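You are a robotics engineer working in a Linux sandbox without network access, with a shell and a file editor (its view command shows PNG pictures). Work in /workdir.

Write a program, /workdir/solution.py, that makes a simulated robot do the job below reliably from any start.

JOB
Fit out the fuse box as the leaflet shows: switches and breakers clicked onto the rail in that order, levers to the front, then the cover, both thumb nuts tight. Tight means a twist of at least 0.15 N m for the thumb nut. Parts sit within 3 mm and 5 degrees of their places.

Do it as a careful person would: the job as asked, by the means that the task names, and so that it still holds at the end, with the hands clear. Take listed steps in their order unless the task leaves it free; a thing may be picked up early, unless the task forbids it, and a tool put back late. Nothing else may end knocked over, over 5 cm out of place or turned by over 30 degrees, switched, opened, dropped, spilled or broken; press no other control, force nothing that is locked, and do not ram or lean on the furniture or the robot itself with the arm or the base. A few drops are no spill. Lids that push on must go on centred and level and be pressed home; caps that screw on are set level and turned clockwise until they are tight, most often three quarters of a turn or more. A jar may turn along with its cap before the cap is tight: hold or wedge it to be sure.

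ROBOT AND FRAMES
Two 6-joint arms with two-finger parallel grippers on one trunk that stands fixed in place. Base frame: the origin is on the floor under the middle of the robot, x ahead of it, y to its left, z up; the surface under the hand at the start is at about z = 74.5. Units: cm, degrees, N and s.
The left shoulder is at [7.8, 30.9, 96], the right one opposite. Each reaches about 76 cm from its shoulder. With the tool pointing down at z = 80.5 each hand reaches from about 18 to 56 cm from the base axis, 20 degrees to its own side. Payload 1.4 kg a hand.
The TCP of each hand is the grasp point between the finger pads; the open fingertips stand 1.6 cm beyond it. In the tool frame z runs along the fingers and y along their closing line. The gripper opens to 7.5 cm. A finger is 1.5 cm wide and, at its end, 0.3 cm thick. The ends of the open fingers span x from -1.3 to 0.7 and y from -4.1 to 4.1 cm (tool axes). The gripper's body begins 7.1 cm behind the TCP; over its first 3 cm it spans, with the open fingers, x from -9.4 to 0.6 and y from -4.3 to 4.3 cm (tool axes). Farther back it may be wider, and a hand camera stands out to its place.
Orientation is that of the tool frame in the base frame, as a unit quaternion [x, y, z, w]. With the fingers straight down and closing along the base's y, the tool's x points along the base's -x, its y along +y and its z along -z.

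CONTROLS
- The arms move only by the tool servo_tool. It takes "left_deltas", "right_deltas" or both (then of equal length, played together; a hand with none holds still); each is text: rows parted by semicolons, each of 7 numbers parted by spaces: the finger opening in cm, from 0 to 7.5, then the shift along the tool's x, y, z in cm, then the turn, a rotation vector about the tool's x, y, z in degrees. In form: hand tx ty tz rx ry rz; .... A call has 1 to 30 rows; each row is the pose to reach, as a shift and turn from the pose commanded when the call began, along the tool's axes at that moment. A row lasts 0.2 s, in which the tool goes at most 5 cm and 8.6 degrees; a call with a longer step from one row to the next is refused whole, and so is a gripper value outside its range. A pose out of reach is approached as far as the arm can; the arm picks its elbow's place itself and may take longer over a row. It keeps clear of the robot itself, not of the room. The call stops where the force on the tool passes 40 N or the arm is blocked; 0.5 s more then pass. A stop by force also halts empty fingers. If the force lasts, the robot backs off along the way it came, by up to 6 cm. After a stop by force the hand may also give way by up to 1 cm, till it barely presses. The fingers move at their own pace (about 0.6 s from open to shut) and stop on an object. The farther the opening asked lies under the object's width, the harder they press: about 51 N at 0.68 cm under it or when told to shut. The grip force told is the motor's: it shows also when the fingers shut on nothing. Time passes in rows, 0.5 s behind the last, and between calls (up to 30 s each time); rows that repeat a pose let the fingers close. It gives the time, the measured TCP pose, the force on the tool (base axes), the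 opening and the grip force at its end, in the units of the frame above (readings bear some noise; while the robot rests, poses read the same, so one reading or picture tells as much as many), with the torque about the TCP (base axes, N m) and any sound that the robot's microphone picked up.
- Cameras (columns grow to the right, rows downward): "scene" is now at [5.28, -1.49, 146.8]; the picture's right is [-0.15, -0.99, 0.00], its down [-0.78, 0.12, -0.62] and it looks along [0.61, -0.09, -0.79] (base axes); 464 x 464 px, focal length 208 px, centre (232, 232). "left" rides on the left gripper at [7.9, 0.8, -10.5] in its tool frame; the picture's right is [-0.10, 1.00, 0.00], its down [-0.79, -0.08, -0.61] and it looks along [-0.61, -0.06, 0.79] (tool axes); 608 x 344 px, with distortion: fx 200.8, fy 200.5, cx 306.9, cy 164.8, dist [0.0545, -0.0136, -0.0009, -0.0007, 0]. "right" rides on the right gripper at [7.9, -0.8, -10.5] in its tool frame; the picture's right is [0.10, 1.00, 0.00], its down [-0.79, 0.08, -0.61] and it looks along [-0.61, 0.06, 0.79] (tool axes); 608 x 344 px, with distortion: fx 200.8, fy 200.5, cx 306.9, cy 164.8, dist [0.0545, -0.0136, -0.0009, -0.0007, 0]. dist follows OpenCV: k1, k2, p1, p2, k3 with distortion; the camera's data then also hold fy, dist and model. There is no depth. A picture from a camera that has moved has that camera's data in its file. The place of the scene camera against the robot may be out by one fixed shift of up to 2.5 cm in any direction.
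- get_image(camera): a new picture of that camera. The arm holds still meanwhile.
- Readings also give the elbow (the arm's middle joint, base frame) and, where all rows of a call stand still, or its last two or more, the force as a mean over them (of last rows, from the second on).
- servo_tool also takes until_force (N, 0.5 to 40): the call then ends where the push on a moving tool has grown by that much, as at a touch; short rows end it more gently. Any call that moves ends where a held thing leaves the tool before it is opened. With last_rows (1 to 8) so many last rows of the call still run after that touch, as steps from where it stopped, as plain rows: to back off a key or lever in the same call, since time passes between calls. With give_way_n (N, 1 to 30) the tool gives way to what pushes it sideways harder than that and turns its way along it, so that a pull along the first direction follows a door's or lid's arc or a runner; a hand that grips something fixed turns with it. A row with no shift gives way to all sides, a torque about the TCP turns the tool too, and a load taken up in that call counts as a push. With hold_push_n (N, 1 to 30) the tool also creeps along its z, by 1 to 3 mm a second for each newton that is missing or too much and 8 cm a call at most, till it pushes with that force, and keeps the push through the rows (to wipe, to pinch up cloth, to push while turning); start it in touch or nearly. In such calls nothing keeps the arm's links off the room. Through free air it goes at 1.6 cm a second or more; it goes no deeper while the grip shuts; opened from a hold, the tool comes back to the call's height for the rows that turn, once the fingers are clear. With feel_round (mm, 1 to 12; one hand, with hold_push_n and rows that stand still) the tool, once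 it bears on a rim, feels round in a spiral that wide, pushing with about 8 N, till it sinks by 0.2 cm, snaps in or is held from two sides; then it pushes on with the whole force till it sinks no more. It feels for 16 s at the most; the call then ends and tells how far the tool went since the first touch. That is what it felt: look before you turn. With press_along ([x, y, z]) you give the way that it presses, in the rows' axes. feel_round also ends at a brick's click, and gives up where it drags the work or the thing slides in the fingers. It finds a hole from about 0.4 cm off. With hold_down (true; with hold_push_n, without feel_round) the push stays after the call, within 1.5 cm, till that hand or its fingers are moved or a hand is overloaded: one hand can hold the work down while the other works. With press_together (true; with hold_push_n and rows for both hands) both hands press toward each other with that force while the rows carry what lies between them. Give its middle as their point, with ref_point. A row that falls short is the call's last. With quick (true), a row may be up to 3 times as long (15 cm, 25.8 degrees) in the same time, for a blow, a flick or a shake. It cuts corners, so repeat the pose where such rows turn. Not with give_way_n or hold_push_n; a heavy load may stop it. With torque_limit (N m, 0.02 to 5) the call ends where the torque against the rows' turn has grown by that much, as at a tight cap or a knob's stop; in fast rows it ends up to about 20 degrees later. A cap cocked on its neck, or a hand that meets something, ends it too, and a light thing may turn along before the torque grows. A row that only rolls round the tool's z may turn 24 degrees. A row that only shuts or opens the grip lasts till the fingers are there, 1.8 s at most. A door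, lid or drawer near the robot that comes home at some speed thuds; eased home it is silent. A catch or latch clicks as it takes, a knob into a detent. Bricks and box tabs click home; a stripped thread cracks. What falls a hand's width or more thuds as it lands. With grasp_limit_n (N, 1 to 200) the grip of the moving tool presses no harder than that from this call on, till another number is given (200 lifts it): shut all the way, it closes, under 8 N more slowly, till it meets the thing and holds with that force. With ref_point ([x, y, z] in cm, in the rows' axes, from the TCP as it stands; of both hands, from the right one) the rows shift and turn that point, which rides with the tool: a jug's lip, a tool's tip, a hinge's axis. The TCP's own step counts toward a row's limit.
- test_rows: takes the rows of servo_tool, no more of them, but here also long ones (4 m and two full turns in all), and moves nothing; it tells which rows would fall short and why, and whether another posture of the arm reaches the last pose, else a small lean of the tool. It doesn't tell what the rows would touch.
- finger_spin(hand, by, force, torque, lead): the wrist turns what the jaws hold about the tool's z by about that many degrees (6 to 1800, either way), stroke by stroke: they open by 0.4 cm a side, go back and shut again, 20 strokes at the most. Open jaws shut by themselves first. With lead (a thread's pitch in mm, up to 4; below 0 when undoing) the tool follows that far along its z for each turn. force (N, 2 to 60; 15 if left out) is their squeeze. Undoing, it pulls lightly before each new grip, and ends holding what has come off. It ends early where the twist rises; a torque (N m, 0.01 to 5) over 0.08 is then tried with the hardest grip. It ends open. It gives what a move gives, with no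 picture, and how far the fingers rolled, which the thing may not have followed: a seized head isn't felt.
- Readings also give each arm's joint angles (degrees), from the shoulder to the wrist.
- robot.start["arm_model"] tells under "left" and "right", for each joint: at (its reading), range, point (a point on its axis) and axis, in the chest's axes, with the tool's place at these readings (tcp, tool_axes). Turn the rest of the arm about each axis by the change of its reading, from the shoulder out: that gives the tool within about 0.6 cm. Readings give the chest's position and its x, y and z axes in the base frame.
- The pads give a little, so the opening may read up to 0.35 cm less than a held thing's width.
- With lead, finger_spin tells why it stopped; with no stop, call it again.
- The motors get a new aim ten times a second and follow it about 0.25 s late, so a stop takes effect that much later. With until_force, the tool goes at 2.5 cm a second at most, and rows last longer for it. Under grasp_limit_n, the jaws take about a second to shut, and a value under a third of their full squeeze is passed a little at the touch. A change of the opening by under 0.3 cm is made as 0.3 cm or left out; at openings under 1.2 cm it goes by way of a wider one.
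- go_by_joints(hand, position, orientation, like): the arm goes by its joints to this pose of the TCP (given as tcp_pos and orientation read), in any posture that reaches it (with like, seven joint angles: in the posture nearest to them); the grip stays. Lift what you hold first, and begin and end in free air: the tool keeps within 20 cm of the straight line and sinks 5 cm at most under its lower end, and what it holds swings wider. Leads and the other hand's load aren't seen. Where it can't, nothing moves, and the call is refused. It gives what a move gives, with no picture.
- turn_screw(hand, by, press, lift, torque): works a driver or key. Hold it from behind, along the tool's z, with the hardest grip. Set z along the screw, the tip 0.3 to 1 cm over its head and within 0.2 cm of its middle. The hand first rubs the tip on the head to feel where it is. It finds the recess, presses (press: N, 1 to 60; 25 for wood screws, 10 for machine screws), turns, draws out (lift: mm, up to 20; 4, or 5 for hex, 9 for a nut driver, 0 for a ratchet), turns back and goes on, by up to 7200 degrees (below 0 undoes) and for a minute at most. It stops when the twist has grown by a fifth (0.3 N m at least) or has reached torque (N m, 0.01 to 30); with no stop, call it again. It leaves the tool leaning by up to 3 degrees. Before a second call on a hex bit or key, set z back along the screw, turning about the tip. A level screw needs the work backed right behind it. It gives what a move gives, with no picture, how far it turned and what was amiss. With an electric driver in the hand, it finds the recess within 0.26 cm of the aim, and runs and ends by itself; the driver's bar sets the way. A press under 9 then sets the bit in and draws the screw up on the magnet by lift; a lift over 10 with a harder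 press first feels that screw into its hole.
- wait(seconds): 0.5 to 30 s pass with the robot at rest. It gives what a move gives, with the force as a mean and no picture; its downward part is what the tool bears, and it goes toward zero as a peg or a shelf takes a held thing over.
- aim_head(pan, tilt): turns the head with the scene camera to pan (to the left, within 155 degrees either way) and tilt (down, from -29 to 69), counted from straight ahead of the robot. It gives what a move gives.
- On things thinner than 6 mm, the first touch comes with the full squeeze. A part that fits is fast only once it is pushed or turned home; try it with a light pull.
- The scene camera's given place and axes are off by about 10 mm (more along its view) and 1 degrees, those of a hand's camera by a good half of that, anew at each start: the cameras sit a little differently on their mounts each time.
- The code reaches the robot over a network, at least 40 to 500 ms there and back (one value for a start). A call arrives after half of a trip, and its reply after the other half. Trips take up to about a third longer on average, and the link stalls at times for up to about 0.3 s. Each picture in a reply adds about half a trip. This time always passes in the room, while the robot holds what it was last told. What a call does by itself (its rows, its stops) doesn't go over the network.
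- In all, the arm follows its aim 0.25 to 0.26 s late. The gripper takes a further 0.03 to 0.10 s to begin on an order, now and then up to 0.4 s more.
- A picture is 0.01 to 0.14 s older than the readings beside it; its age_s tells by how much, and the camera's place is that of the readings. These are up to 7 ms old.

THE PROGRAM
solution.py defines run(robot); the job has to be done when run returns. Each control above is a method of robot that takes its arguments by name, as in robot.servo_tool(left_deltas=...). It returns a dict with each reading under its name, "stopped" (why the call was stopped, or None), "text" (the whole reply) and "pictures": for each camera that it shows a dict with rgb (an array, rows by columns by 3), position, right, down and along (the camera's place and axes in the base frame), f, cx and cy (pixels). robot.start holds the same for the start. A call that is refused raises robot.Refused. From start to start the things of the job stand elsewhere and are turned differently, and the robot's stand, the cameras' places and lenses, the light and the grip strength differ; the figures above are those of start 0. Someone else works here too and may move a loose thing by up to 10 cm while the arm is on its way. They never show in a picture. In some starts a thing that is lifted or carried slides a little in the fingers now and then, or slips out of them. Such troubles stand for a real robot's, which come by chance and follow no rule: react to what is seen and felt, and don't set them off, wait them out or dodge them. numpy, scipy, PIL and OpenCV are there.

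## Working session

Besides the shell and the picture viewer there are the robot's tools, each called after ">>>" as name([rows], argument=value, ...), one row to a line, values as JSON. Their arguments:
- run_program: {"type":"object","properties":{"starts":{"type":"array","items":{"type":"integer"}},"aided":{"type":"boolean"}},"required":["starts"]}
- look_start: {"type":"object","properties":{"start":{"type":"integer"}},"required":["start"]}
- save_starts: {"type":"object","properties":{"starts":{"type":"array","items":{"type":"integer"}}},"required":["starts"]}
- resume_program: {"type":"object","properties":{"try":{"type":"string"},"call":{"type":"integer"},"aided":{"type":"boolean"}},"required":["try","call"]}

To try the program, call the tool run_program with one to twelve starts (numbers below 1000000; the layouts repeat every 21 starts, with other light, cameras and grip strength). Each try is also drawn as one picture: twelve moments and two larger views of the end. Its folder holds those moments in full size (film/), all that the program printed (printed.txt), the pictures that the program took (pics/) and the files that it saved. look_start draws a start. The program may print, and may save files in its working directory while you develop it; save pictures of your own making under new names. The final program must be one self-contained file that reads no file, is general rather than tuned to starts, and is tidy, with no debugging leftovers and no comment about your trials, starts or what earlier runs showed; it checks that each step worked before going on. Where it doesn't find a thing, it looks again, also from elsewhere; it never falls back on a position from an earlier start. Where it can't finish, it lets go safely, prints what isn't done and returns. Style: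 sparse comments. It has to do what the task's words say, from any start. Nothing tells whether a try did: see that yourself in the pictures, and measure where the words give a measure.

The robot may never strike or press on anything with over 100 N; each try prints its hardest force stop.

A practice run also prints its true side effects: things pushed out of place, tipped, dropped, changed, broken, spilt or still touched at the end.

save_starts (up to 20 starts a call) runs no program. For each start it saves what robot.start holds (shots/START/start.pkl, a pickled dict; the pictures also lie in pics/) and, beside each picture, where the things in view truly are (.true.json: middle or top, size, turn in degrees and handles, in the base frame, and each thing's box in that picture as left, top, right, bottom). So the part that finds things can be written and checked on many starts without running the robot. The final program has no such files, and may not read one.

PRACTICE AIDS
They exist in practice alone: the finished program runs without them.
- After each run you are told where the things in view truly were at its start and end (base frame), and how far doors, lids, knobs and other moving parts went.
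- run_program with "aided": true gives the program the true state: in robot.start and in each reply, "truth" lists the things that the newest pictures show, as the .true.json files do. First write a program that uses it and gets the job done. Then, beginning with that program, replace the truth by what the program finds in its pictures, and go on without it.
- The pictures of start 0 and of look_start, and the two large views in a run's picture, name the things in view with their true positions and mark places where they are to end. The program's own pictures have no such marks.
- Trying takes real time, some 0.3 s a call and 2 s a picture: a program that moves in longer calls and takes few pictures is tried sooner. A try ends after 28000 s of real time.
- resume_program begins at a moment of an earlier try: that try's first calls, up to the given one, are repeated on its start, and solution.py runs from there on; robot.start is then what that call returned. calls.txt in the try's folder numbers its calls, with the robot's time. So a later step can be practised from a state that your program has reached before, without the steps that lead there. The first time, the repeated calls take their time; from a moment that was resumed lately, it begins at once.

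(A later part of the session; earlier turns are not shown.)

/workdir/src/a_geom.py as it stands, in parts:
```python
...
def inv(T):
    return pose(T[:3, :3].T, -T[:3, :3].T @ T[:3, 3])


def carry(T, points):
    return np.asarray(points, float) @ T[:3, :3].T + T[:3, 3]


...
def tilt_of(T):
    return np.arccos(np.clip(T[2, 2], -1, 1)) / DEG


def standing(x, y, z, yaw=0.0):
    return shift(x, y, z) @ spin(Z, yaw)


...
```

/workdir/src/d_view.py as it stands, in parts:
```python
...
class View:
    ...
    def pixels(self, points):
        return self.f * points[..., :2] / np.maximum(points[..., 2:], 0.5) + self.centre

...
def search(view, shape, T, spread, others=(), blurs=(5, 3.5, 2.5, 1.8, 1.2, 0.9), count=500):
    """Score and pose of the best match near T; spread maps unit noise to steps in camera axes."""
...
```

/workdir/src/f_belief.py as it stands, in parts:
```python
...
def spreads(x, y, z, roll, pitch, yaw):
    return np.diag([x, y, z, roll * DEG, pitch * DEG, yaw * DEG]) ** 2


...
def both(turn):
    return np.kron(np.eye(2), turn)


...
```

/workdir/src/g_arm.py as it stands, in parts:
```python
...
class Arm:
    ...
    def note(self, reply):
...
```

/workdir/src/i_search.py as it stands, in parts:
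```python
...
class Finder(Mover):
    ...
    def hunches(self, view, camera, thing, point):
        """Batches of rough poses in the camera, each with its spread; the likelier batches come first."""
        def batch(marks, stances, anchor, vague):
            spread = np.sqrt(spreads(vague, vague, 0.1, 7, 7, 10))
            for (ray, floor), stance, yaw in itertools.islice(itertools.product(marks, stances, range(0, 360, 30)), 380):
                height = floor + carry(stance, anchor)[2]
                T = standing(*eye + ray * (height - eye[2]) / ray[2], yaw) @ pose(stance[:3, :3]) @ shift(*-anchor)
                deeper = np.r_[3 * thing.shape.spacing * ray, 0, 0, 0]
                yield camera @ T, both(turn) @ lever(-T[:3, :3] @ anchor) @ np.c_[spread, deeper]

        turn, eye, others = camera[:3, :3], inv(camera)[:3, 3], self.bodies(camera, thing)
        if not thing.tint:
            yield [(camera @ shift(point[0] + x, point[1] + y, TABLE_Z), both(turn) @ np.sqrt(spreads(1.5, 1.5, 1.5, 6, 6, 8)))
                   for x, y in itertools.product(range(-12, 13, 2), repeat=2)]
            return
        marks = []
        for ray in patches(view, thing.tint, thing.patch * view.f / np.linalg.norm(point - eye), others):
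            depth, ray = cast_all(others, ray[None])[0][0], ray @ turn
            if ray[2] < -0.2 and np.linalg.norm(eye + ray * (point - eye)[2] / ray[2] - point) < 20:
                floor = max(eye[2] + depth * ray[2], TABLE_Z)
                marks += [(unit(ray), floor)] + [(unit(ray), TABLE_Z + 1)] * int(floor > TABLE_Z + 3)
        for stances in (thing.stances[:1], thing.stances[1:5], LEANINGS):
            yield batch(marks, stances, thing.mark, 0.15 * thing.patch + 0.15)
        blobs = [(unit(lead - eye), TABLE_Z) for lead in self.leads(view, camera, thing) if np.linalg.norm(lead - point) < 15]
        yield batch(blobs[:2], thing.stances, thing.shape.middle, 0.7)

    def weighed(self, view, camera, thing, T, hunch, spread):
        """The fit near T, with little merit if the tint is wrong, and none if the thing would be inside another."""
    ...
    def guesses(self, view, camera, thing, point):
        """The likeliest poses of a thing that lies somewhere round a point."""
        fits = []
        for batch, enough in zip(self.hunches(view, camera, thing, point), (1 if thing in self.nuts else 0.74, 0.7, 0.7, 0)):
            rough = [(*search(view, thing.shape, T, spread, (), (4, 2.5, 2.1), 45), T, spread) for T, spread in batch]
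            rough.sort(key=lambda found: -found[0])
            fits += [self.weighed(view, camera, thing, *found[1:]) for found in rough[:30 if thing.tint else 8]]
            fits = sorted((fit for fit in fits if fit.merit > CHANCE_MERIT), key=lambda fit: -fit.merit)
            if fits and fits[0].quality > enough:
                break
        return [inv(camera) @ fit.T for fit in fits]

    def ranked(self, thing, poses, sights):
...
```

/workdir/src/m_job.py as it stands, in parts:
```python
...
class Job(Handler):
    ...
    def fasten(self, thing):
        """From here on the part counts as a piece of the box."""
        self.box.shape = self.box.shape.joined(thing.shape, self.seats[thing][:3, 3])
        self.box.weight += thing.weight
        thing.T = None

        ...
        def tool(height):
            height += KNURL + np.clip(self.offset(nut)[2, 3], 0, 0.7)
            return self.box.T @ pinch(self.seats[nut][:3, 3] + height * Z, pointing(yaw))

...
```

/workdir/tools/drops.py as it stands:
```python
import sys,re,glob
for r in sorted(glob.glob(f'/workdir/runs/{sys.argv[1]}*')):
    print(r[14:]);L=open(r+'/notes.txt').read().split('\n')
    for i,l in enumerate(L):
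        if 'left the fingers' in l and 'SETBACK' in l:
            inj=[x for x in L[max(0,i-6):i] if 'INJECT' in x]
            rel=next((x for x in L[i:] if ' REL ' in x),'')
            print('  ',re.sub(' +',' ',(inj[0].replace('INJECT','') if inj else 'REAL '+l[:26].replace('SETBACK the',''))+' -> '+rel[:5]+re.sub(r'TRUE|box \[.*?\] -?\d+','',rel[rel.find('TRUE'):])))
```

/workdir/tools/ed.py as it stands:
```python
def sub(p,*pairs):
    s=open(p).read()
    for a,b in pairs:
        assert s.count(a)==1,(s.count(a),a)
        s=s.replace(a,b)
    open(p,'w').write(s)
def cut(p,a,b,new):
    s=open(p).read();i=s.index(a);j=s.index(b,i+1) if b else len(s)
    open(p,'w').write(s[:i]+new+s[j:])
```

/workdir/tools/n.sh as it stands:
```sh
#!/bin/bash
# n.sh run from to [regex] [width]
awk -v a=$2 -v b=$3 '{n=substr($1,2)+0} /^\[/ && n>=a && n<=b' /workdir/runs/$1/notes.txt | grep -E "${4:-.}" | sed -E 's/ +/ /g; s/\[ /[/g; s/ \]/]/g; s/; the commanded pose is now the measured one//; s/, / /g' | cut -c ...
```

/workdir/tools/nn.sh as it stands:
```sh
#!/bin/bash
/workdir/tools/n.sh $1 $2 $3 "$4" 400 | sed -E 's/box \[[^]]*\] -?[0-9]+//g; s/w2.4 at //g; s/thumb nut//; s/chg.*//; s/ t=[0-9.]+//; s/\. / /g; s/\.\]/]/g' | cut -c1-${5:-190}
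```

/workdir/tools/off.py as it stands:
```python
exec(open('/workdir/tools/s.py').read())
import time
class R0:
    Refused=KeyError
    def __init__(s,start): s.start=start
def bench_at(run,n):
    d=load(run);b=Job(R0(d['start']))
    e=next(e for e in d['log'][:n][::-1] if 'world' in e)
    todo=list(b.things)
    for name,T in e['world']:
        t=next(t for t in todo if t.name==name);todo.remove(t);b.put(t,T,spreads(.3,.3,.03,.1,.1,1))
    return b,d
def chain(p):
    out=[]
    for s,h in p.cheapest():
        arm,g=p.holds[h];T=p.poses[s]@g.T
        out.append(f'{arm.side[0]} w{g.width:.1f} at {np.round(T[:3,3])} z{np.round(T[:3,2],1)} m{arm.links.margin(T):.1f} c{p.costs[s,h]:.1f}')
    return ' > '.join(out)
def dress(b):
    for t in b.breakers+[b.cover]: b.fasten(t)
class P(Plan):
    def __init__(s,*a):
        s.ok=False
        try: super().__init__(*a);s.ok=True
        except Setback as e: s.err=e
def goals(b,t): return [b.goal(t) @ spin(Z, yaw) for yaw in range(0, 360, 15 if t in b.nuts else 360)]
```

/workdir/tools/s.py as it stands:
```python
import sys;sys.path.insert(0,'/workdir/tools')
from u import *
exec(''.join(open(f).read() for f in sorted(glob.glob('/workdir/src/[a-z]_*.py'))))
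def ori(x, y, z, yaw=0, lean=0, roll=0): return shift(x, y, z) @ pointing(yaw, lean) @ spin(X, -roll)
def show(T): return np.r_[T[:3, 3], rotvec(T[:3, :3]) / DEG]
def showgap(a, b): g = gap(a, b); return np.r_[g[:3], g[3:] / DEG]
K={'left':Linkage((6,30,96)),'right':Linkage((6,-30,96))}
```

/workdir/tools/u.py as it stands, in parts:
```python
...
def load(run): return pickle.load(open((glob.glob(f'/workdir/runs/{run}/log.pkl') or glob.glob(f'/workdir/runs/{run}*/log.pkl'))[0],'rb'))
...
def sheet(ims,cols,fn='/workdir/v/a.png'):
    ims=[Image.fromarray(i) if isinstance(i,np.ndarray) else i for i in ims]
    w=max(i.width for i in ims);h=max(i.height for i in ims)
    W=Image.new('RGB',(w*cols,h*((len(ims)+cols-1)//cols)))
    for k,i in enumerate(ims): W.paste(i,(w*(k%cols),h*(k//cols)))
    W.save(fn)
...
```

>>> run_program(starts=[26,27,28,31,33,36], aided=true)

```text
start 26: the program ran to its end; ended at 727 s after 355 calls; force stops 0; side effects: none; picture: runs/021_start26/film.png
truly, at the start (base frame, cm): fuse box cover middle [53.5, -40.5, 77.5], turned -90.0 degrees; red main switch middle [58.5, 31.8, 79.3], turned -91.0 degrees; orange safety switch middle [58.7, 46.8, 79.3], turned -91.0 degrees; purple breaker middle [47.0, 36.5, 79.3], turned -91.0 degrees; yellow breaker middle [47.1, 48.0, 79.3], turned -91.0 degrees; blue breaker middle [58.6, 39.3, 79.3], turned -91.0 degrees; black breaker middle [46.9, 31.0, 79.3], turned -91.0 degrees; green breaker middle [47.0, 42.3, 79.3], turned -91.0 degrees; thumb nut middle [43.0, -35.5, 76.8], turned -90.0 degrees; thumb nut middle [43.0, -45.5, 76.8], turned -90.0 degrees; cover board middle [51.5, -40.5, 75.5], turned -90.0 degrees; breaker board middle [52.8, 39.4,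 75.3], turned -91.0 degrees
truly, at the end (base frame, cm): fuse box cover middle [53.5, -40.5, 77.5], turned -90.0 degrees; red main switch middle [38.4, 3.6, 80.2], turned -91.0 degrees; orange safety switch middle [38.3, 0.0, 80.2], turned -90.0 degrees; purple breaker middle [51.6, 3.3, 75.4], turned 123.0 degrees; yellow breaker middle [47.1, 48.0, 79.3], turned -86.0 degrees; blue breaker middle [58.6, 39.3, 79.3], turned -91.0 degrees; black breaker middle [46.9, 31.0, 79.3], turned -91.0 degrees; green breaker middle [47.0, 42.3, 79.3], turned -91.0 degrees; thumb nut middle [43.0, -35.5, 76.8], turned -90.0 degrees; thumb nut middle [43.0, -45.5, 76.8], turned -90.0 degrees; cover board middle [51.5, -40.5, 75.5], turned -90.0 degrees; breaker board middle [52.8, 39.4, 75.3], turned -91.0 degrees
truly, parts that move: vice handle turns from 0 (shut) to 4900 (open) degrees: 0 at the start, 0 to 0 on the way, 0 at the end; vice jaw slides from -2 (shut) to 55 (open) mm: -2 at the start, -2 to -2 on the way, -2 at the end
red part, try 1: the red part left the fingers
red part, try 2: the red part left the fingers
orange part, try 1: the orange part left the fingers
orange part, try 2: the orange part left the fingers
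orange part, try 3: the orange part left the fingers
purple part, try 1: the purple part left the fingers
purple part, try 2: the fingers did not get round the purple part
purple part, try 3: the fingers did not get round the purple part
purple part, try 4: the fingers did not get round the purple part
purple part, try 5: the fingers did not get round the purple part
purple part, try 6: the fingers did not get round the purple part
purple part, try 7: the fingers did not get round the purple part
purple part, try 8: the fingers did not get round the purple part
Not done: fit the purple part; fit the yellow part; fit the blue part; fit the black part; fit the green part; fit the cover; tighten the first nut; tighten the second nut
355 calls cpu 191

start 27: the program ran to its end; ended at 1075 s after 566 calls; force stops 0; side effects: none; picture: runs/021_start27/film.png
truly, at the start (base frame, cm): fuse box cover middle [53.5, -45.5, 77.5], turned -90.0 degrees; red main switch middle [59.6, 26.8, 79.3], turned -90.0 degrees; orange safety switch middle [59.5, 41.8, 79.3], turned -90.0 degrees; purple breaker middle [47.9, 31.3, 79.3], turned -90.0 degrees; yellow breaker middle [47.9, 42.8, 79.3], turned -90.0 degrees; blue breaker middle [59.5, 34.3, 79.3], turned -90.0 degrees; black breaker middle [48.0, 25.8, 79.3], turned -90.0 degrees; green breaker middle [47.9, 37.1, 79.3], turned -90.0 degrees; thumb nut middle [43.0, -40.5, 76.8], turned -90.0 degrees; thumb nut middle [43.0, -50.5, 76.8], turned -90.0 degrees; cover board middle [51.5, -45.5, 75.5], turned -90.0 degrees; breaker board middle [53.7, 34.3, 75.3], turned -90.0 degrees
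truly, at the end (base frame, cm): fuse box cover middle [37.7, -3.9, 82.6], turned -87.0 degrees; red main switch middle [37.5, 2.3, 80.2], turned -88.0 degrees; orange safety switch middle [37.6, -1.3, 80.2], turned -88.0 degrees; purple breaker middle [37.8, -4.0, 80.2], turned -88.0 degrees; yellow breaker middle [37.8, -5.7, 80.2], turned -87.0 degrees; blue breaker middle [37.9, -7.5, 80.2], turned -87.0 degrees; black breaker middle [38.0, -9.3, 80.2], turned -88.0 degrees; green breaker middle [38.1, -11.1, 80.2], turned -88.0 degrees; thumb nut middle [37.3, 7.8, 83.9], turned 77.0 degrees; thumb nut middle [38.2, -15.7, 83.9], turned -16.0 degrees; cover board middle [51.5, -45.5, 75.5], turned -90.0 degrees; breaker board middle [53.7, 34.3, 75.3], turned -90.0 degrees
truly, parts that move: vice handle turns from 0 (shut) to 4900 (open) degrees: 0 at the start, 0 to 0 on the way, 0 at the end; vice jaw slides from -2 (shut) to 55 (open) mm: -2 at the start, -2 to -2 on the way, -2 at the end
red part, try 1: the red part left the fingers
orange part, try 1: the orange part left the fingers
purple part, try 1: the purple part left the fingers
yellow part, try 1: the yellow part left the fingers
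blue part, try 1: the blue part left the fingers
black part, try 1: the black part left the fingers
green part, try 1: the green part left the fingers
cover, try 1: the cover left the fingers
thumb nut, try 1: the thumb nut left the fingers
The fuse box is fitted out.
566 calls cpu 279

start 28: the program ran to its end; ended at 2949 s after 903 calls; force stops 0; side effects: none; picture: runs/021_start28/film.png
truly, at the start (base frame, cm): fuse box cover middle [53.5, -40.5, 77.5], turned -90.0 degrees; red main switch middle [59.7, 31.3, 79.3], turned -91.0 degrees; orange safety switch middle [60.0, 46.3, 79.3], turned -91.0 degrees; purple breaker middle [48.2, 36.1, 79.3], turned -91.0 degrees; yellow breaker middle [48.5, 47.6, 79.3], turned -91.0 degrees; blue breaker middle [59.9, 38.8, 79.3], turned -91.0 degrees; black breaker middle [48.1, 30.6, 79.3], turned -91.0 degrees; green breaker middle [48.3, 41.9, 79.3], turned -91.0 degrees; thumb nut middle [43.0, -35.5, 76.8], turned -90.0 degrees; thumb nut middle [43.0, -45.5, 76.8], turned -90.0 degrees; cover board middle [51.5, -40.5, 75.5], turned -90.0 degrees; breaker board middle [54.1, 38.9, 75.3], turned -91.0 degrees
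truly, at the end (base frame, cm): fuse box cover middle [53.5, -40.5, 77.5], turned -90.0 degrees; red main switch middle [38.2, 3.3, 80.2], turned -88.0 degrees; orange safety switch middle [38.2, -0.3, 80.2], turned -89.0 degrees; purple breaker middle [38.3, -3.0, 80.2], turned -89.0 degrees; yellow breaker middle [38.4, -4.8, 80.2], turned -89.0 degrees; blue breaker middle [38.4, -6.6, 80.2], turned -89.0 degrees; black breaker middle [59.1, -4.2, 77.8], turned -87.0 degrees; green breaker middle [48.3, 41.9, 79.3], turned -91.0 degrees; thumb nut middle [43.0, -35.5, 76.8], turned -90.0 degrees; thumb nut middle [43.0, -45.5, 76.8], turned -90.0 degrees; cover board middle [51.5, -40.5, 75.5], turned -90.0 degrees; breaker board middle [54.0, 38.9, 75.3], turned -91.0 degrees
truly, parts that move: vice handle turns from 0 (shut) to 4900 (open) degrees: 0 at the start, 0 to 0 on the way, 0 at the end; vice jaw slides from -2 (shut) to 55 (open) mm: -2 at the start, -2 to -2 on the way, -2 at the end
red part, try 1: the red part left the fingers
red part, try 2: the red part can't be gripped where it is
orange part, try 1: the orange part left the fingers
purple part, try 1: the purple part left the fingers
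purple part, try 2: the purple part can't be gripped where it is
yellow part, try 1: the yellow part left the fingers
yellow part, try 2: the yellow part can't be gripped where it is
blue part, try 1: the blue part left the fingers
black part, try 1: the black part left the fingers
black part, try 2: not found: black part
black part, try 3: not found: black part
black part, try 4: not found: black part
black part, try 5: the black part can't be gripped where it is
black part, try 6: not found: black part
black part, try 7: the black part can't be gripped where it is
black part, try 8: not found: black part
Not done: fit the black part; fit the green part; fit the cover; tighten the first nut; tighten the second nut
903 calls cpu 1242

start 31: the program ran to its end; ended at 1061 s after 588 calls; force stops 0; side effects: sb sockets was dropped, not set down; sb washer was dropped, not set down; sb oven was dropped, not set down; picture: runs/021_start31/film.png
truly, at the start (base frame, cm): fuse box cover middle [48.5, -40.5, 77.5], turned -90.0 degrees; red main switch middle [54.6, 31.4, 79.3], turned -87.0 degrees; orange safety switch middle [53.9, 46.4, 79.3], turned -87.0 degrees; purple breaker middle [42.8, 35.3, 79.3], turned -87.0 degrees; yellow breaker middle [42.2, 46.8, 79.3], turned -87.0 degrees; blue breaker middle [54.2, 38.9, 79.3], turned -87.0 degrees; black breaker middle [43.1, 29.8, 79.3], turned -87.0 degrees; green breaker middle [42.5, 41.1, 79.3], turned -87.0 degrees; thumb nut middle [38.0, -35.5, 76.8], turned -90.0 degrees; thumb nut middle [38.0, -45.5, 76.8], turned -90.0 degrees; cover board middle [46.5, -40.5, 75.5], turned -90.0 degrees; breaker board middle [48.4, 38.6, 75.3], turned -87.0 degrees
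truly, at the end (base frame, cm): fuse box cover middle [39.0, -3.1, 82.6], turned -90.0 degrees; red main switch middle [38.9, 3.1, 80.2], turned -90.0 degrees; orange safety switch middle [38.9, -0.5, 80.2], turned -90.0 degrees; purple breaker middle [38.9, -3.2, 80.2], turned -90.0 degrees; yellow breaker middle [38.9, -5.0, 80.2], turned -90.0 degrees; blue breaker middle [38.9, -6.8, 80.2], turned -90.0 degrees; black breaker middle [38.9, -8.6, 80.2], turned -90.0 degrees; green breaker middle [39.0, -10.4, 80.2], turned -90.0 degrees; thumb nut middle [39.0, -15.0, 83.9], turned -45.0 degrees; thumb nut middle [38.8, 8.6, 83.9], turned -179.0 degrees; cover board middle [46.5, -40.5, 75.5], turned -90.0 degrees; breaker board middle [48.5, 38.6, 75.3], turned -87.0 degrees
truly, parts that move: vice handle turns from 0 (shut) to 4900 (open) degrees: 0 at the start, 0 to 0 on the way, 0 at the end; vice jaw slides from -2 (shut) to 55 (open) mm: -2 at the start, -2 to -2 on the way, -2 at the end
yellow part, try 1: the yellow part left the fingers
blue part, try 1: the blue part left the fingers
blue part, try 2: the blue part can't be gripped where it is
black part, try 1: the black part left the fingers
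green part, try 1: the green part left the fingers
cover, try 1: the cover left the fingers
thumb nut, try 1: the thumb nut left the fingers
The fuse box is fitted out.
588 calls cpu 267

start 33: the program ran to its end; ended at 450 s after 198 calls; force stops 0; side effects: none; picture: runs/021_start33/film.png
truly, at the start (base frame, cm): fuse box cover middle [48.5, -35.5, 77.5], turned -90.0 degrees; red main switch middle [53.9, 36.4, 79.3], turned -89.0 degrees; orange safety switch middle [53.7, 51.4, 79.3], turned -89.0 degrees; purple breaker middle [42.2, 40.8, 79.3], turned -89.0 degrees; yellow breaker middle [42.1, 52.3, 79.3], turned -89.0 degrees; blue breaker middle [53.8, 43.9, 79.3], turned -89.0 degrees; black breaker middle [42.3, 35.3, 79.3], turned -89.0 degrees; green breaker middle [42.2, 46.6, 79.3], turned -89.0 degrees; thumb nut middle [38.0, -30.5, 76.8], turned -90.0 degrees; thumb nut middle [38.0, -40.5, 76.8], turned -90.0 degrees; fuse box middle [49.0, -2.5, 78.8], turned -90.0 degrees; breaker board middle [48.0, 43.9, 75.3], turned -89.0 degrees; cover board middle [46.5, -35.5, 75.5], turned -90.0 degrees
truly, at the end (base frame, cm): fuse box cover middle [48.5, -35.5, 77.5], turned -90.0 degrees; red main switch middle [57.6, -7.3, 76.3], turned 102.0 degrees; orange safety switch middle [53.7, 51.4, 79.3], turned -89.0 degrees; purple breaker middle [42.3, 40.8, 79.3], turned -89.0 degrees; yellow breaker middle [42.1, 52.3, 79.3], turned -89.0 degrees; blue breaker middle [53.8, 43.9, 79.3], turned -89.0 degrees; black breaker middle [42.3, 35.3, 79.3], turned -89.0 degrees; green breaker middle [42.2, 46.6, 79.3], turned -89.0 degrees; thumb nut middle [38.0, -30.5, 76.8], turned -90.0 degrees; thumb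 nut middle [38.0, -40.5, 76.8], turned -90.0 degrees; cover board middle [46.5, -35.5, 75.5], turned -90.0 degrees; breaker board middle [48.0, 43.9, 75.3], turned -89.0 degrees; polishing rag middle [38.2, -82.9, 96.1], its own corners [[24.5, -96.2, 96.1], [50.5, -96.6, 96.1], [51.3, -70.4, 96.1], [25.2, -69.9, 96.1]], 100% lying open
truly, parts that move: vice handle turns from 0 (shut) to 4900 (open) degrees: 0 at the start, 0 to 0 on the way, 0 at the end
red part, try 1: the red part left the fingers
red part, try 2: the red part left the fingers
red part, try 3: the fingers did not get round the red part
red part, try 4: the fingers did not get round the red part
red part, try 5: the fingers did not get round the red part
red part, try 6: the fingers did not get round the red part
red part, try 7: the fingers did not get round the red part
red part, try 8: the fingers did not get round the red part
Not done: fit the red part; fit the orange part; fit the purple part; fit the yellow part; fit the blue part; fit the black part; fit the green part; fit the cover; tighten the first nut; tighten the second nut
198 calls cpu 143

start 36: the program ran to its end; ended at 3111 s after 659 calls; force stops 0; side effects: none; picture: runs/021_start36/film.png
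truly, at the start (base frame, cm): fuse box cover middle [48.5, -40.5, 77.5], turned -90.0 degrees; red main switch middle [54.3, 31.0, 79.3], turned -90.0 degrees; orange safety switch middle [54.3, 46.0, 79.3], turned -90.0 degrees; purple breaker middle [42.7, 35.5, 79.3], turned -90.0 degrees; yellow breaker middle [42.7, 47.0, 79.3], turned -90.0 degrees; blue breaker middle [54.3, 38.5, 79.3], turned -90.0 degrees; black breaker middle [42.7, 30.0, 79.3], turned -90.0 degrees; green breaker middle [42.7, 41.3, 79.3], turned -90.0 degrees; thumb nut middle [38.0, -35.5, 76.8], turned -90.0 degrees; thumb nut middle [38.0, -45.5, 76.8], turned -90.0 degrees; cover board middle [46.5, -40.5, 75.5], turned -90.0 degrees; breaker board middle [48.5, 38.5, 75.3], turned -90.0 degrees
truly, at the end (base frame, cm): fuse box cover middle [48.5, -40.5, 77.5], turned -90.0 degrees; red main switch middle [38.3, 3.1, 80.2], turned -89.0 degrees; orange safety switch middle [59.9, 0.4, 78.2], turned -91.0 degrees; purple breaker middle [42.7, 35.5, 79.3], turned -90.0 degrees; yellow breaker middle [42.7, 47.0, 79.3], turned -90.0 degrees; blue breaker middle [54.3, 38.5, 79.3], turned -90.0 degrees; black breaker middle [42.7, 30.0, 79.3], turned -90.0 degrees; green breaker middle [42.7, 41.3, 79.3], turned -90.0 degrees; thumb nut middle [38.0, -35.5, 76.8], turned -90.0 degrees; thumb nut middle [38.0, -45.5, 76.8], turned -90.0 degrees; cover board middle [46.5, -40.5, 75.5], turned -90.0 degrees; breaker board middle [48.5, 38.5, 75.3], turned -90.0 degrees
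truly, parts that move: vice handle turns from 0 (shut) to 4900 (open) degrees: 0 at the start, 0 to 0 on the way, 0 at the end; vice jaw slides from -2 (shut) to 55 (open) mm: -2 at the start, -2 to -2 on the way, -2 at the end
red part, try 1: the red part left the fingers
orange part, try 1: the orange part left the fingers
orange part, try 2: not found: orange part
orange part, try 3: not found: orange part
orange part, try 4: not found: orange part
orange part, try 5: not found: orange part
orange part, try 6: not found: orange part
orange part, try 7: not found: orange part
orange part, try 8: not found: orange part
Not done: fit the orange part; fit the purple part; fit the yellow part; fit the blue part; fit the black part; fit the green part; fit the cover; tighten the first nut; tighten the second nut
659 calls cpu 1794
```

```bash
cd /workdir; python3 tools/drops.py 021 | cut -c1-120; ls runs/021_start31; grep -il "drop" runs/021_start31/*.txt
```

```text
021_start26
   [59] red part [58.13 32.43 87.92] -> [68] [20.2 34.6 4.8] yaw -2.0 tilt 0 
   REAL [81] red part -> [89] [-6.6 48.6 3.6] yaw 41.0 tilt 0 
   REAL [132] orange p -> [139] [20.3 49.7 4.8] yaw -1.0 tilt 0 
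   [150] orange part [43.65 48.78 91.83] -> [162] [-8.2 47.3 1.8] yaw 174.0 tilt 90 
   REAL [194] orange p -> [202] [1.8 0.8 5.9] yaw 9.0 tilt 7 
   [244] purple part [41.77 1.7 91.39] -> [254] [13.3 6. 0.9] yaw 213.0 tilt 90 
021_start27
   [53] red part [57.39 28.16 91.6 ] -> [62] [19.38 30.74 5. ] yaw 1.0 tilt 7 
   [104] orange part [59.03 42.36 82.45] -> [114] [22.28 44.95 5. ] yaw -2.0 tilt 7 
   [153] purple part [47.5 31.79 87.15] -> [162] [ 9.82 34.88 5. ] yaw -2.0 tilt 7 
   [205] yellow part [37.91 -6.24 84.29] -> [216] [ 0.01 -2.6 5.7 ] yaw 0.0 tilt 0 
   [256] blue part [56. 31.3 90.15] -> [265] [16.91 34.33 4.9 ] yaw -5.0 tilt 5 
   [304] black part [47.55 26.31 90.69] -> [330] [-10.96 30. 4.1 ] yaw -4.0 tilt 90 
   [394] green part [ 38.64 -11.42 91.44] -> [405] [ 2.95 -7.31 7.5 ] yaw 3.0 tilt 28 
   [448] cover [38.04 -3.93 88.9 ] -> [462] [ 3.92 -36.76 2.3 ] yaw -2.0 tilt 0 [ 3.57 -46.75 2.3 ] yaw -2.0 tilt 0 
   [499] thumb nut [ 42.48 -50.73 86.38] -> [514] [-0.09 11.81 9.4 ] yaw 165.0 tilt 0 [ -1.17 -33.48 1.2 ] yaw -9.0 tilt
021_start28
   [56] red part [34.04 46.05 86.03] -> [80] [-3.5 51.57 1.8 ] yaw 41.0 tilt 90 
   [164] orange part [33.97 45.97 85.37] -> [175] [-3.25 48.76 3.6 ] yaw 38.0 tilt 0 
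   [214] purple part [40.62 -0.86 91.37] -> [238] [15.76 -8.28 0.9 ] yaw 246.0 tilt 90 
   [323] yellow part [48.33 8.51 91.13] -> [347] [ 16.88 -12.7 0.9 ] yaw 225.0 tilt 90 
   [431] blue part [59.48 39.2 88.29] -> [440] [21.12 41.34 5. ] yaw -3.0 tilt 7 
   [482] black part [42.59 -4.42 91.35] -> 
021_start31
   [147] yellow part [41.66 46.8 90.45] -> [156] [ 3.5 50. 4.8] yaw 3.0 tilt 0 
   [199] blue part [53.68 16.91 90.69] -> [222] [11.6 22.5 0.9] yaw -20.0 tilt 90 
   [307] black part [42.7 29.72 90.62] -> [335] [-19.3 30.9 0.9] yaw 97.0 tilt 90 
   [399] green part [ 39.29 -11.64 89.94] -> [412] [ 3. -7.2 7.5] yaw 9.0 tilt 28 
   [456] cover [ 48.2 -40.75 86.63] -> [467] [ 8.8 -36.8 3. ] yaw -2.0 tilt 0 
   [521] thumb nut [ 47.52 -23.53 87.66] -> [531] [ -0.9 -32.3 2.3] yaw 0.0 tilt 0 [ 8.4 -20. 1.4] yaw -13.0 tilt 0 
021_start33
   [62] red part [45.99 11.58 90.78] -> [72] [23. 16.7 4.1] yaw 20.0 tilt 90 
   REAL [82] red part -> [92] [17.6 -2.1 1.8] yaw 184.0 tilt 90 
021_start36
   [64] red part [53.42 24.01 90.75] -> [74] [18.99 28.07 2.6 ] yaw 22.0 tilt 73 
   [140] orange part [43.11 2.88 90.6 ] -> 
calls.txt
film
film.png
log.pkl
notes.txt
pics
printed.txt
solution.py
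```

```bash
cd /workdir; tools/nn.sh 021_start26 255 300 "PLAN|SETBACK|REL|servo" 200 | grep -B9 -m1 "did not get" ; tools/nn.sh 021_start26 200 400 "PLAN" 110 | tail -7;  tools/nn.sh 021_start33 60 200 "PLAN|SETBACK|REL|servo" 200 | grep -B11 -m1 "did not get"
```

```text
[255] servo l [50.74 5.17 79.35] F [-0.1 -0.2 2.7] g 5.28 0.1 
[256] REL purple part [15.25 3.15 -1.28 33.14 -107.76 -108.14] TRUE [13.3 6 0.9] yaw 213.0 tilt 90 
[257] servo l [50.98 5.1 79.15] F [0.1 0.8 3.7] g 5.28 0.0 
[258] servo l [51.55 4.74 78.6] F [0.8 0.3 4.8] g 5.28 0.0 
[259] servo l [51.55 4.74 78.6] F [1.4 0.5 4.2] g 5.28 0.0 
[259] SETBACK the fingers did not get round the purple part
[251] PLAN purple part l w4.5 at [50 6 76] z[0.3 -0.5 -0.8] m6.0 c27.5 > l w4.5 at [31 36 81] z[-0 -0.8 -0.6] 
[266] PLAN purple part l w4.5 at [50 6 76] z[0.2 -0.3 -0.9] m4.9 c29.6 > l w4.5 at [30 32 76] z[0.1 0.4 -0.9] 
[283] PLAN purple part l w4.5 at [50 6 76] z[0.3 -0.5 -0.8] m6.0 c30.9 > l w4.5 at [31 35 81] z[-0 -0.8 -0.6] 
[298] PLAN purple part l w4.5 at [50 6 76] z[0.3 -0.5 -0.8] m6.0 c32.3 > l w4.5 at [31 35 81] z[-0 -0.8 -0.6] 
[313] PLAN purple part l w4.5 at [50 6 76] z[0.3 -0.5 -0.8] m6.0 c33.7 > l w4.5 at [31 35 81] z[-0 -0.8 -0.6] 
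[328] PLAN purple part l w4.5 at [50 6 76] z[0.3 -0.5 -0.8] m6.0 c35.3 > l w4.5 at [31 35 81] z[-0 -0.8 -0.6] 
[343] PLAN purple part l w4.5 at [50 6 76] z[0.3 -0.5 -0.8] m6.0 c36.7 > l w4.5 at [31 35 81] z[-0 -0.8 -0.6] 
[89] servo r [25.52 -43.31 96.58] F [0.3 -0.9 0.5] g 7.49 0.1 
[90] servo l [56.08 -1.65 87.39] F [-2.4 0.9 -0.3] g 6.48 0.1 
[91] servo l [56.11 -1.76 83.49] F [-0.1 -0.3 0.9] g 6.48 0.1 
[92] REL red part [17.76 -12 -0.34 4.27 -125.07 -125.79] TRUE [17.6 -2.1 1.8] yaw 184.0 tilt 90 
[93] servo l [56.07 -2.01 80.59] F [0.0 0.2 -1.1] g 6.48 0.1 
[94] servo l [55.78 -1.98 79.85] F [-1.8 0.4 -0.2] g 6.48 0.0 
[95] servo l [56.07 -2.11 80.29] F [-0.3 0.0 0.4] g 6.48 0.1 
[96] REL red part [17.78 -12.03 -0.32 4.39 -125.13 -125.48] TRUE [17.6 -2.1 1.8] yaw 184.0 tilt 90 
[97] servo l [55.97 -2.1 79.99] F [0.5 -0.3 0.8] g 6.48 0.0 
[98] servo l [56.38 -2.48 79.11] F [0.6 0.5 3.3] g 6.48 0.5 
[99] servo l [56.4 -2.5 79.09] F [-0.9 0.8 2.5] g 6.48 0.0 
[99] SETBACK the fingers did not get round the red part
```

```bash
cd /workdir; python3 tools/drops.py 019_start31 | cut -c1-120; for r in 021_start31 021_start27 021_start28; do echo $r; grep -E "heard|INJECT" runs/$r/notes.txt | grep -v snap | sed -E 's/F \[[^]]*\]//' | cut -c1-170; done; python3 tools/o.py 021_start33 1.6 2 96
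```

```text
019_start31
   [145] yellow part [41.62 46.75 88.82] -> [154] [ 1.1 49.3 5. ] yaw -4.0 tilt 8 
   [214] blue part [54.09 39.09 90.32] -> [223] [16.4 42.4 5. ] yaw 10.0 tilt 7 
   [290] black part [46.92 11.38 92.17] -> [326] [18.3 26.1 0.9] yaw -5.0 tilt 90 
   [391] green part [41.92 41. 90.62] -> [407] [-16.9 43.6 4.1] yaw 2.0 tilt 90 
   [472] cover [ 48.91 -32.9 89.3 ] -> [482] [ 9.8 -29.6 3. ] yaw 0.0 tilt 5 
   [526] thumb nut [ 37.64 -45.43 85.62] -> [537] [ -1.1 -32.4 2.3] yaw 0.0 tilt 0 [ -1.4 -42.2 2.3] yaw 0.0 tilt 0 
   [572] thumb nut [ 37.69 -35.58 85.65] -> [588] [-13.4 -28.6 1.4] yaw -6.0 tilt 180 [ 0.1 -11.8 9.4] yaw 30.0 tilt 0 
021_start31
[147] INJECT yellow part [41.66 46.8  90.45]
[148] servo l t=291.7 [42.34, 45.95, 93.86]  g 0.0 40.2   heard: thud
[199] INJECT blue part [53.68 16.91 90.69]
[200] servo l t=370.7 [53.84, 17.01, 93.88]  g 0.0 41.4   heard: thud
[307] INJECT black part [42.7  29.72 90.62]
[308] servo l t=542.3 [43.01, 29.43, 93.65]  g 0.0 38.7   heard: thud
[399] INJECT green part [ 39.29 -11.64  89.94]
[456] INJECT cover [ 48.2  -40.75  86.63]
[457] servo r t=842.1 [52.84, -40.13, 88.29]  g 0.0 41.7   heard: thud
[521] INJECT thumb nut [ 47.52 -23.53  87.66]
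[522] servo r t=961.6 [47.19, -23.18, 88.73]  g 0.0 41.4   heard: thud
021_start27
[53] INJECT red part [57.39 28.16 91.6 ]
[54] servo l t=155.6 [57.74, 27.53, 93.22]  g 0.0 35.9   heard: thud
[104] INJECT orange part [59.03 42.36 82.45]
[153] INJECT purple part [47.5  31.79 87.15]
[205] INJECT yellow part [37.91 -6.24 84.29]
[256] INJECT blue part [56.   31.3  90.15]
[257] servo l t=474.8 [56.13, 30.76, 91.87]  g 0.0 44.7   heard: thud
[304] INJECT black part [47.55 26.31 90.69]
[305] servo l t=547.2 [47.58, 25.59, 94.19]  g 0.0 45.8   heard: thud
[394] INJECT green part [ 38.64 -11.42  91.44]
[395] servo l t=753.9 [38.85, -11.87, 94.7]  g 0.0 44.2   heard: thud
[448] INJECT cover [38.04 -3.93 88.9 ]
[499] INJECT thumb nut [ 42.48 -50.73  86.38]
[500] servo r t=955.5 [42.88, -51.08, 87.66]  g 0.0 46.0   heard: thud
021_start28
[56] INJECT red part [34.04 46.05 86.03]
[164] INJECT orange part [33.97 45.97 85.37]
[214] INJECT purple part [40.62 -0.86 91.37]
[215] servo l t=438.4 [40.78, -1.27, 94.17]  g 0.0 26.4   heard: thud
[323] INJECT yellow part [48.33  8.51 91.13]
[324] servo l t=639.9 [48.3, 7.98, 94.02]  g 0.0 41.1   heard: thud
[431] INJECT blue part [59.48 39.2  88.29]
[482] INJECT black part [42.59 -4.42 91.35]
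```

View /workdir/v/a.png

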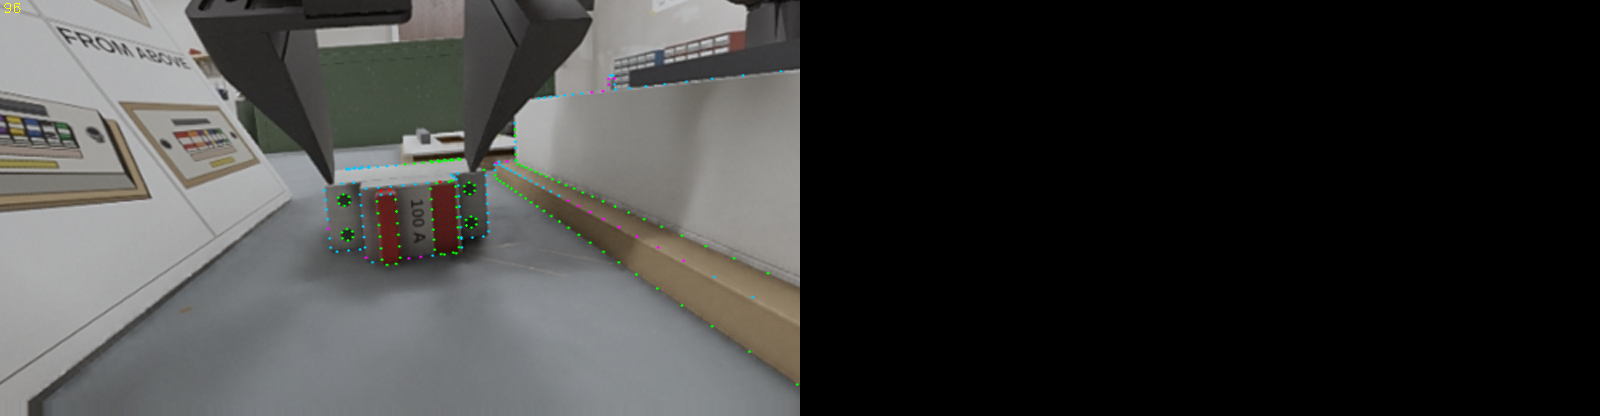

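```bash
cd /workdir; python3 tools/refind.py 021_start36 143 175 orange 1 > /tmp/a & python3 tools/refind.py 021_start28 486 520 black 5 | cut -c1-200; wait; cut -c1-200 /tmp/a; python3 - <<'E'
exec(open('/workdir/tools/u.py').read())
for r,n in (('021_start36','orange'),('021_start28','black')):
    print([t for e in load(r)['log'] for t in e['r'].get('truth') or [] if t['name'].startswith(n)][-1])
E
```

```text
021_start28 [59.0, -4.3, 77.8] 165
488 spot [44. -4.] leads [(65.0, 42.0), (60.0, -4.0)]
491 spot [62. 42.] leads []
494 spot [45. -3.] leads [(63.0, -3.0)]
496 spot [62. -3.] leads [(57.0, -5.0)] [73.7 -3.7 78.3] t8 [0.]; 7s
498 spot [57. -5.] leads [(57.0, -3.0)]  8s
500 spot [44. -9.] leads [(61.0, -4.0)]
502 spot [33. -9.] leads []
505 spot [44.  8.] leads [(65.0, 37.0)]
507 spot [62. 36.] leads []
510 spot [55. -9.] leads [(57.0, -2.0)]  8s
513 spot [33.  8.] leads []
515 spot [55.  8.] leads [(58.0, -7.0), (63.0, 48.0)]  8s
517 spot [62. 48.] leads []
021_start36 [59.9, 0.4, 78.2] 137
145 spot [44.  2.] leads []
147 spot [45.  3.] leads [(65.0, 12.0), (61.0, 35.0)]
149 spot [64. 12.] leads []  5s
151 spot [44.  8.] leads []
153 spot [33.  8.] leads [(52.0, 13.0)]
155 spot [52. 12.] leads []
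158 spot [44. -9.] leads []
161 spot [55.  8.] leads []  7s
164 spot [ 33. -10.] leads [(64.0, 12.0)]
167 spot [62. 11.] leads [(64.0, -2.0)]  9s
170 spot [62. -1.] leads []  7s
172 spot [55. -9.] leads [(65.0, -23.0)]  7s
174 spot [ 62. -23.] leads [(65.0, -13.0), (65.0, -23.0)]
{'name': 'orange safety switch', 'centre': [59.9, 0.4, 78.2], 'size': [3.6, 8.2, 7.3], 'yaw': -91.0, 'tilt': 137, 'foot_top_z': [72.8, 83.7]}
{'name': 'black breaker', 'centre': [59.1, -4.2, 77.8], 'size': [1.8, 8.2, 7.3], 'yaw': -87.0, 'tilt': 165, 'foot_top_z': [73.2, 82.5]}
```

```bash
cd /workdir; python3 tools/o.py 021_start36 1.0 3 145r 170r 172r; cp v/a.png /tmp/p1.png; python3 tools/o.py 021_start28 1.0 3 496r 498r 510r; python3 -c "
exec(open('tools/u.py').read());sheet([Image.open('/tmp/p1.png'),Image.open('v/a.png')],1)"
```

```text
(no output)
```

View /workdir/v/a.png

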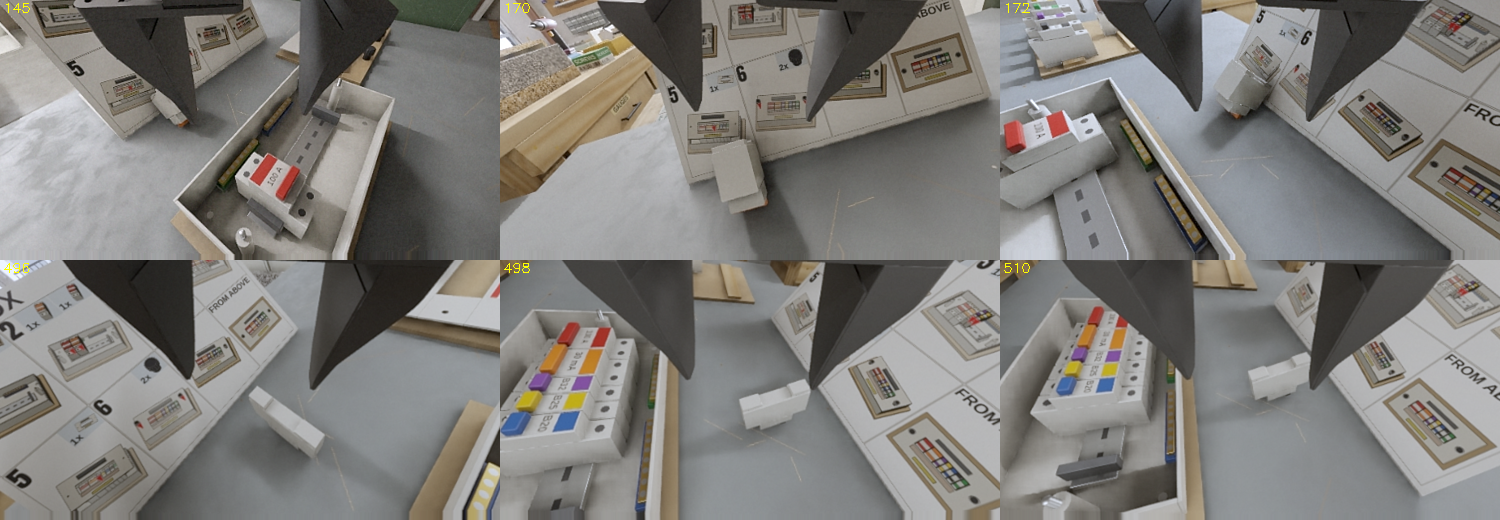

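```bash
cd /workdir; cat > /tmp/t9.py <<'E'
exec(open('/workdir/tools/off.py').read())
b,d=bench_at('021_start28',498);L=d['log']
for t in b.breakers[:5]: b.fasten(t)
t=b.breakers[5];t.T=None;ims=[]
for n in (496,498,510,515):
    e=L[n-1];side=e['kw']['camera'];arm=getattr(b,side);rd=next(x['r'] for x in L[:n][::-1] if 'clock' in x['r'] and side+'_tcp_pos' in x['r']);arm.note(rd)
    ref=next(x for x in L[:n][::-1] if 'mount' in x and x['kw'].get('camera')==side)
    arm.camera.tool=ref['mount'];tool=arm.read@inv(ref['read'])@ref['tool']
    view=arm.camera.view(e['r']['pictures'][side],7.5);cam=arm.camera.tool@inv(tool)
    res=[]
    for yaw in (3,183):
        T=cam@standing(59,-4.3,74.5,yaw)@t.stances[5];sp=both(cam[:3,:3])@np.sqrt(spreads(1,1,.3,3,3,5))
        s,T2=search(view,t.shape,T,sp);f=b.weighed(view,cam,t,T2,T,sp);res.append((f.merit,f,s))
    m,f,s=max(res,key=lambda r:r[1].quality);print(n,'true',round(s,3),round(f.quality,2),f.count,round(m,2),carry(inv(cam)@f.T,t.shape.middle))
    im=cv2.resize(np.clip(view.image,0,255).astype(np.uint8),None,fx=3,fy=3)
    for (x,y),h in zip(view.pixels(carry(f.T,f.outline.points))*3+1,f.hits): cv2.circle(im,(int(x),int(y)),1,(0,255,0) if h else (255,0,0),-1)
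    c=(view.pixels(carry(f.T,t.shape.middle))*3).astype(int);ims.append(im[max(c[1]-170,0):c[1]+170,c[0]-170:c[0]+170][::-1,::-1])
    batch=list(list(b.hunches(view,cam,t,np.array([58,-4,76.5])))[-1])
    rough=sorted([(*search(view,t.shape,T,sp,(),(4,2.5,2.1),45),T,sp) for T,sp in batch],key=lambda r:-r[0])
    fits=[b.weighed(view,cam,t,*r[1:]) for r in rough[:30]]
    print(len(batch),[(round(r[0],2),round(f.quality,2),round(float(f.merit),2),int(tilt_of(inv(cam)@f.T))) for r,f in sorted(zip(rough,fits),key=lambda x:-x[1].quality)[:3]])
sheet(ims,4)
E
python3 /tmp/t9.py | sed 's/np.float64//g'
```

```text
496 true 0.177 0.64 56.5 0.8 [59.05 -4.17 77.78]
72 [((0.23), (0.41), 0.29, 108), ((0.2), (0.31), 0.17, 88), ((0.21), (0.31), 0.16, 101)]
498 true 0.234 0.89 49.5 1.61 [59.05 -4.09 77.82]
72 [((0.38), (0.47), 0.43, 105), ((0.33), (0.39), 0.29, 102), ((0.3), (0.39), 0.27, 104)]
510 true 0.229 0.87 45.5 1.52 [59.01 -4.24 77.82]
72 [((0.28), (0.44), 0.38, 105), ((0.3), (0.42), 0.33, 104), ((0.28), (0.42), 0.32, 104)]
515 true 0.188 0.73 54.0 1.03 [59.07 -3.91 77.67]
72 [((0.21), (0.51), 0.51, 104), ((0.23), (0.37), 0.26, 94), ((0.18), (0.37), 0.09, 90)]
```

View /workdir/v/a.png

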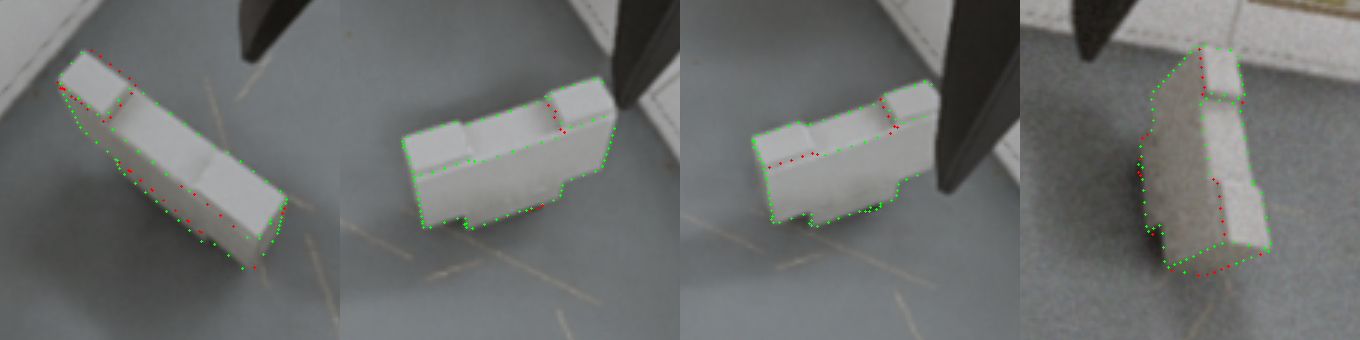

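```bash
cd /workdir; python3 - <<'E'
exec(open('tools/ed.py').read())
sub('src/i_search.py',('''        yield batch(blobs[:2], thing.stances, thing.shape.middle, 0.7)
''','''        for stance in thing.stances:
            yield batch(blobs[:2], [stance], carry(inv(stance), 1.6 * carry(stance, thing.shape.middle)), 0.9)
'''),
('''        fits = []
        for batch, enough in zip(self.hunches(view, camera, thing, point), (1 if thing in self.nuts else 0.74, 0.7, 0.7, 0)):
''','''        fits, enough = [], 1 if thing in self.nuts else 0.74
        for batch in self.hunches(view, camera, thing, point):
'''),
('''                break
        return [inv(camera) @ fit.T''','''                break
            enough = 0.7
        return [inv(camera) @ fit.T'''))
E
python3 tools/refind.py 019_start28 412 441 black 5 | grep "s$" > /tmp/a & python3 tools/refind.py 021_start28 486 520 black 5 | grep "s$" | cut -c1-200;python3 tools/refind.py 019_start27 325 352 black 5 | grep "s$" | cut -c1-200; wait; cut -c1-200 /tmp/a; tools/nn.sh 021_start28 600 903 "SETBACK|RANK.*;|servo.*g 0\." 150 | grep -A9 -B3 "can't" | head -32
```

```text
496 spot [62. -3.] leads [(57.0, -5.0)] [73.7 -3.7 78.3] t8 [0.]; 8s
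498 spot [57. -5.] leads [(57.0, -3.0)] [59.  -4.1 77.8] t165 [0.  0.9]; [59.1 -4.1 77.8] t165 [0.1 0.8]; 9s
510 spot [55. -9.] leads [(57.0, -2.0)] [59.  -4.2 77.8] t165 [0.1 0.9 0.8]; [59.  -4.2 77.8] t165 [0.1 0.8 0.5]; 10s
515 spot [55.  8.] leads [(58.0, -7.0), (63.0, 48.0)] [59.1 -3.9 77.7] t165 [0.1 0.9 0.8 0.4]; [59.1 -3.9 77.7] t165 [0.1 0.8 0.5 0.2]; 9s
345 spot [22. 21.] leads [(22.0, 28.0), (62.0, 24.0)]  8s
349 spot [22. 37.] leads [(21.0, 28.0), (16.0, 50.0)]  11s
418 spot [44. 25.] leads [(38.0, 33.0), (57.0, 52.0)]  8s
426 spot [32. 25.] leads [(30.0, 32.0), (56.0, 25.0)]  9s
428 spot [33. 42.] leads [(33.0, 30.0), (42.0, 29.0)] [32.8 31.2 77.7] t165 [-0.2  0.9  0.1]; 9s
434 spot [25. 24.] leads [(33.0, 30.0), (63.0, 31.0), (56.0, 50.0)] [32.4 30.5 77.6] t166 [-0.2  0.9  0.1  0.9]; 9s
438 spot [26. 41.] leads [(34.0, 30.0)] [33.2 30.3 77.8] t166 [0.9 0.1 1.1 0.6]; [31.5 30.5 79. ] t98 [-0.2 -0.2  0.8  0.3]; 9s
440 spot [30. 30.] leads [(32.0, 29.0)] [32.6 30.4 77.8] t165 [0.1 1.  0.7 0.5]; [32.8 29.9 76. ] t165 [-0.1  0.6  0.4  0.4]; 9s
[712] SETBACK not found: black part
[723] RANK black part 5 [59.2 -4.2 77.6] t164 y9 [0.9 -0 0.5 0.1]; cpu 820
[725] RANK black part 1 [59.1 -4.1 77.7] t165 y12 [-0 0.6 0.1 0.7]; cpu 828
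[725] SETBACK the black part can't be gripped where it is
[727] servo l [59.31 -4.22 88.52] F [-1.5 0.2 0.7] g 0.0 38.9 
[728] servo l [59.35 -4.28 86.41] F [-4.1 2.5 -0.8] g 0.0 38.6 
[730] servo l [59.41 -4.39 83.29] F [0.3 -0.7 0.3] g 0.0 39.3 
[731] servo l [59.28 -4.35 83.02] F [-0.6 0.3 0.0] g 0.0 38.3 
[732] servo l [54.61 -14.34 78.2] F [1.0 -0.5 -0.5] g 0.0 39.1 
[810] SETBACK not found: black part
[814] RANK black part 1 [59.1 -4 77.5] t165 y5 [0.6]; cpu 1034
[816] RANK black part 1 [59.1 -3.9 77.6] t165 y9 [0.6 0.8]; cpu 1042
[816] SETBACK the black part can't be gripped where it is
[818] servo l [59.21 -4.22 88.55] F [1.9 -1.3 0.0] g 0.0 36.4 
[819] servo l [59.17 -4.21 86.32] F [3.5 -1.3 -0.3] g 0.0 36.6 
[821] servo l [59.24 -4.31 83.39] F [0.4 0.0 1.1] g 0.0 36.7 
[822] servo l [59.25 -4.34 83.24] F [-0.5 -0.2 -0.1] g 0.0 36.6 
[823] servo l [54.78 -14.13 78.26] F [-3.4 2.4 0.4] g 0.0 36.7 
[883] RANK black part 1 [67.6 17.3 73.8] t82 y51 [-0 -0 -0 0.1]; cpu 1201
[885] RANK black part 2 [67.6 17.3 73.8] t82 y51 [-0 -0 0.1 -0]; cpu 1205
[901] SETBACK not found: black part
```

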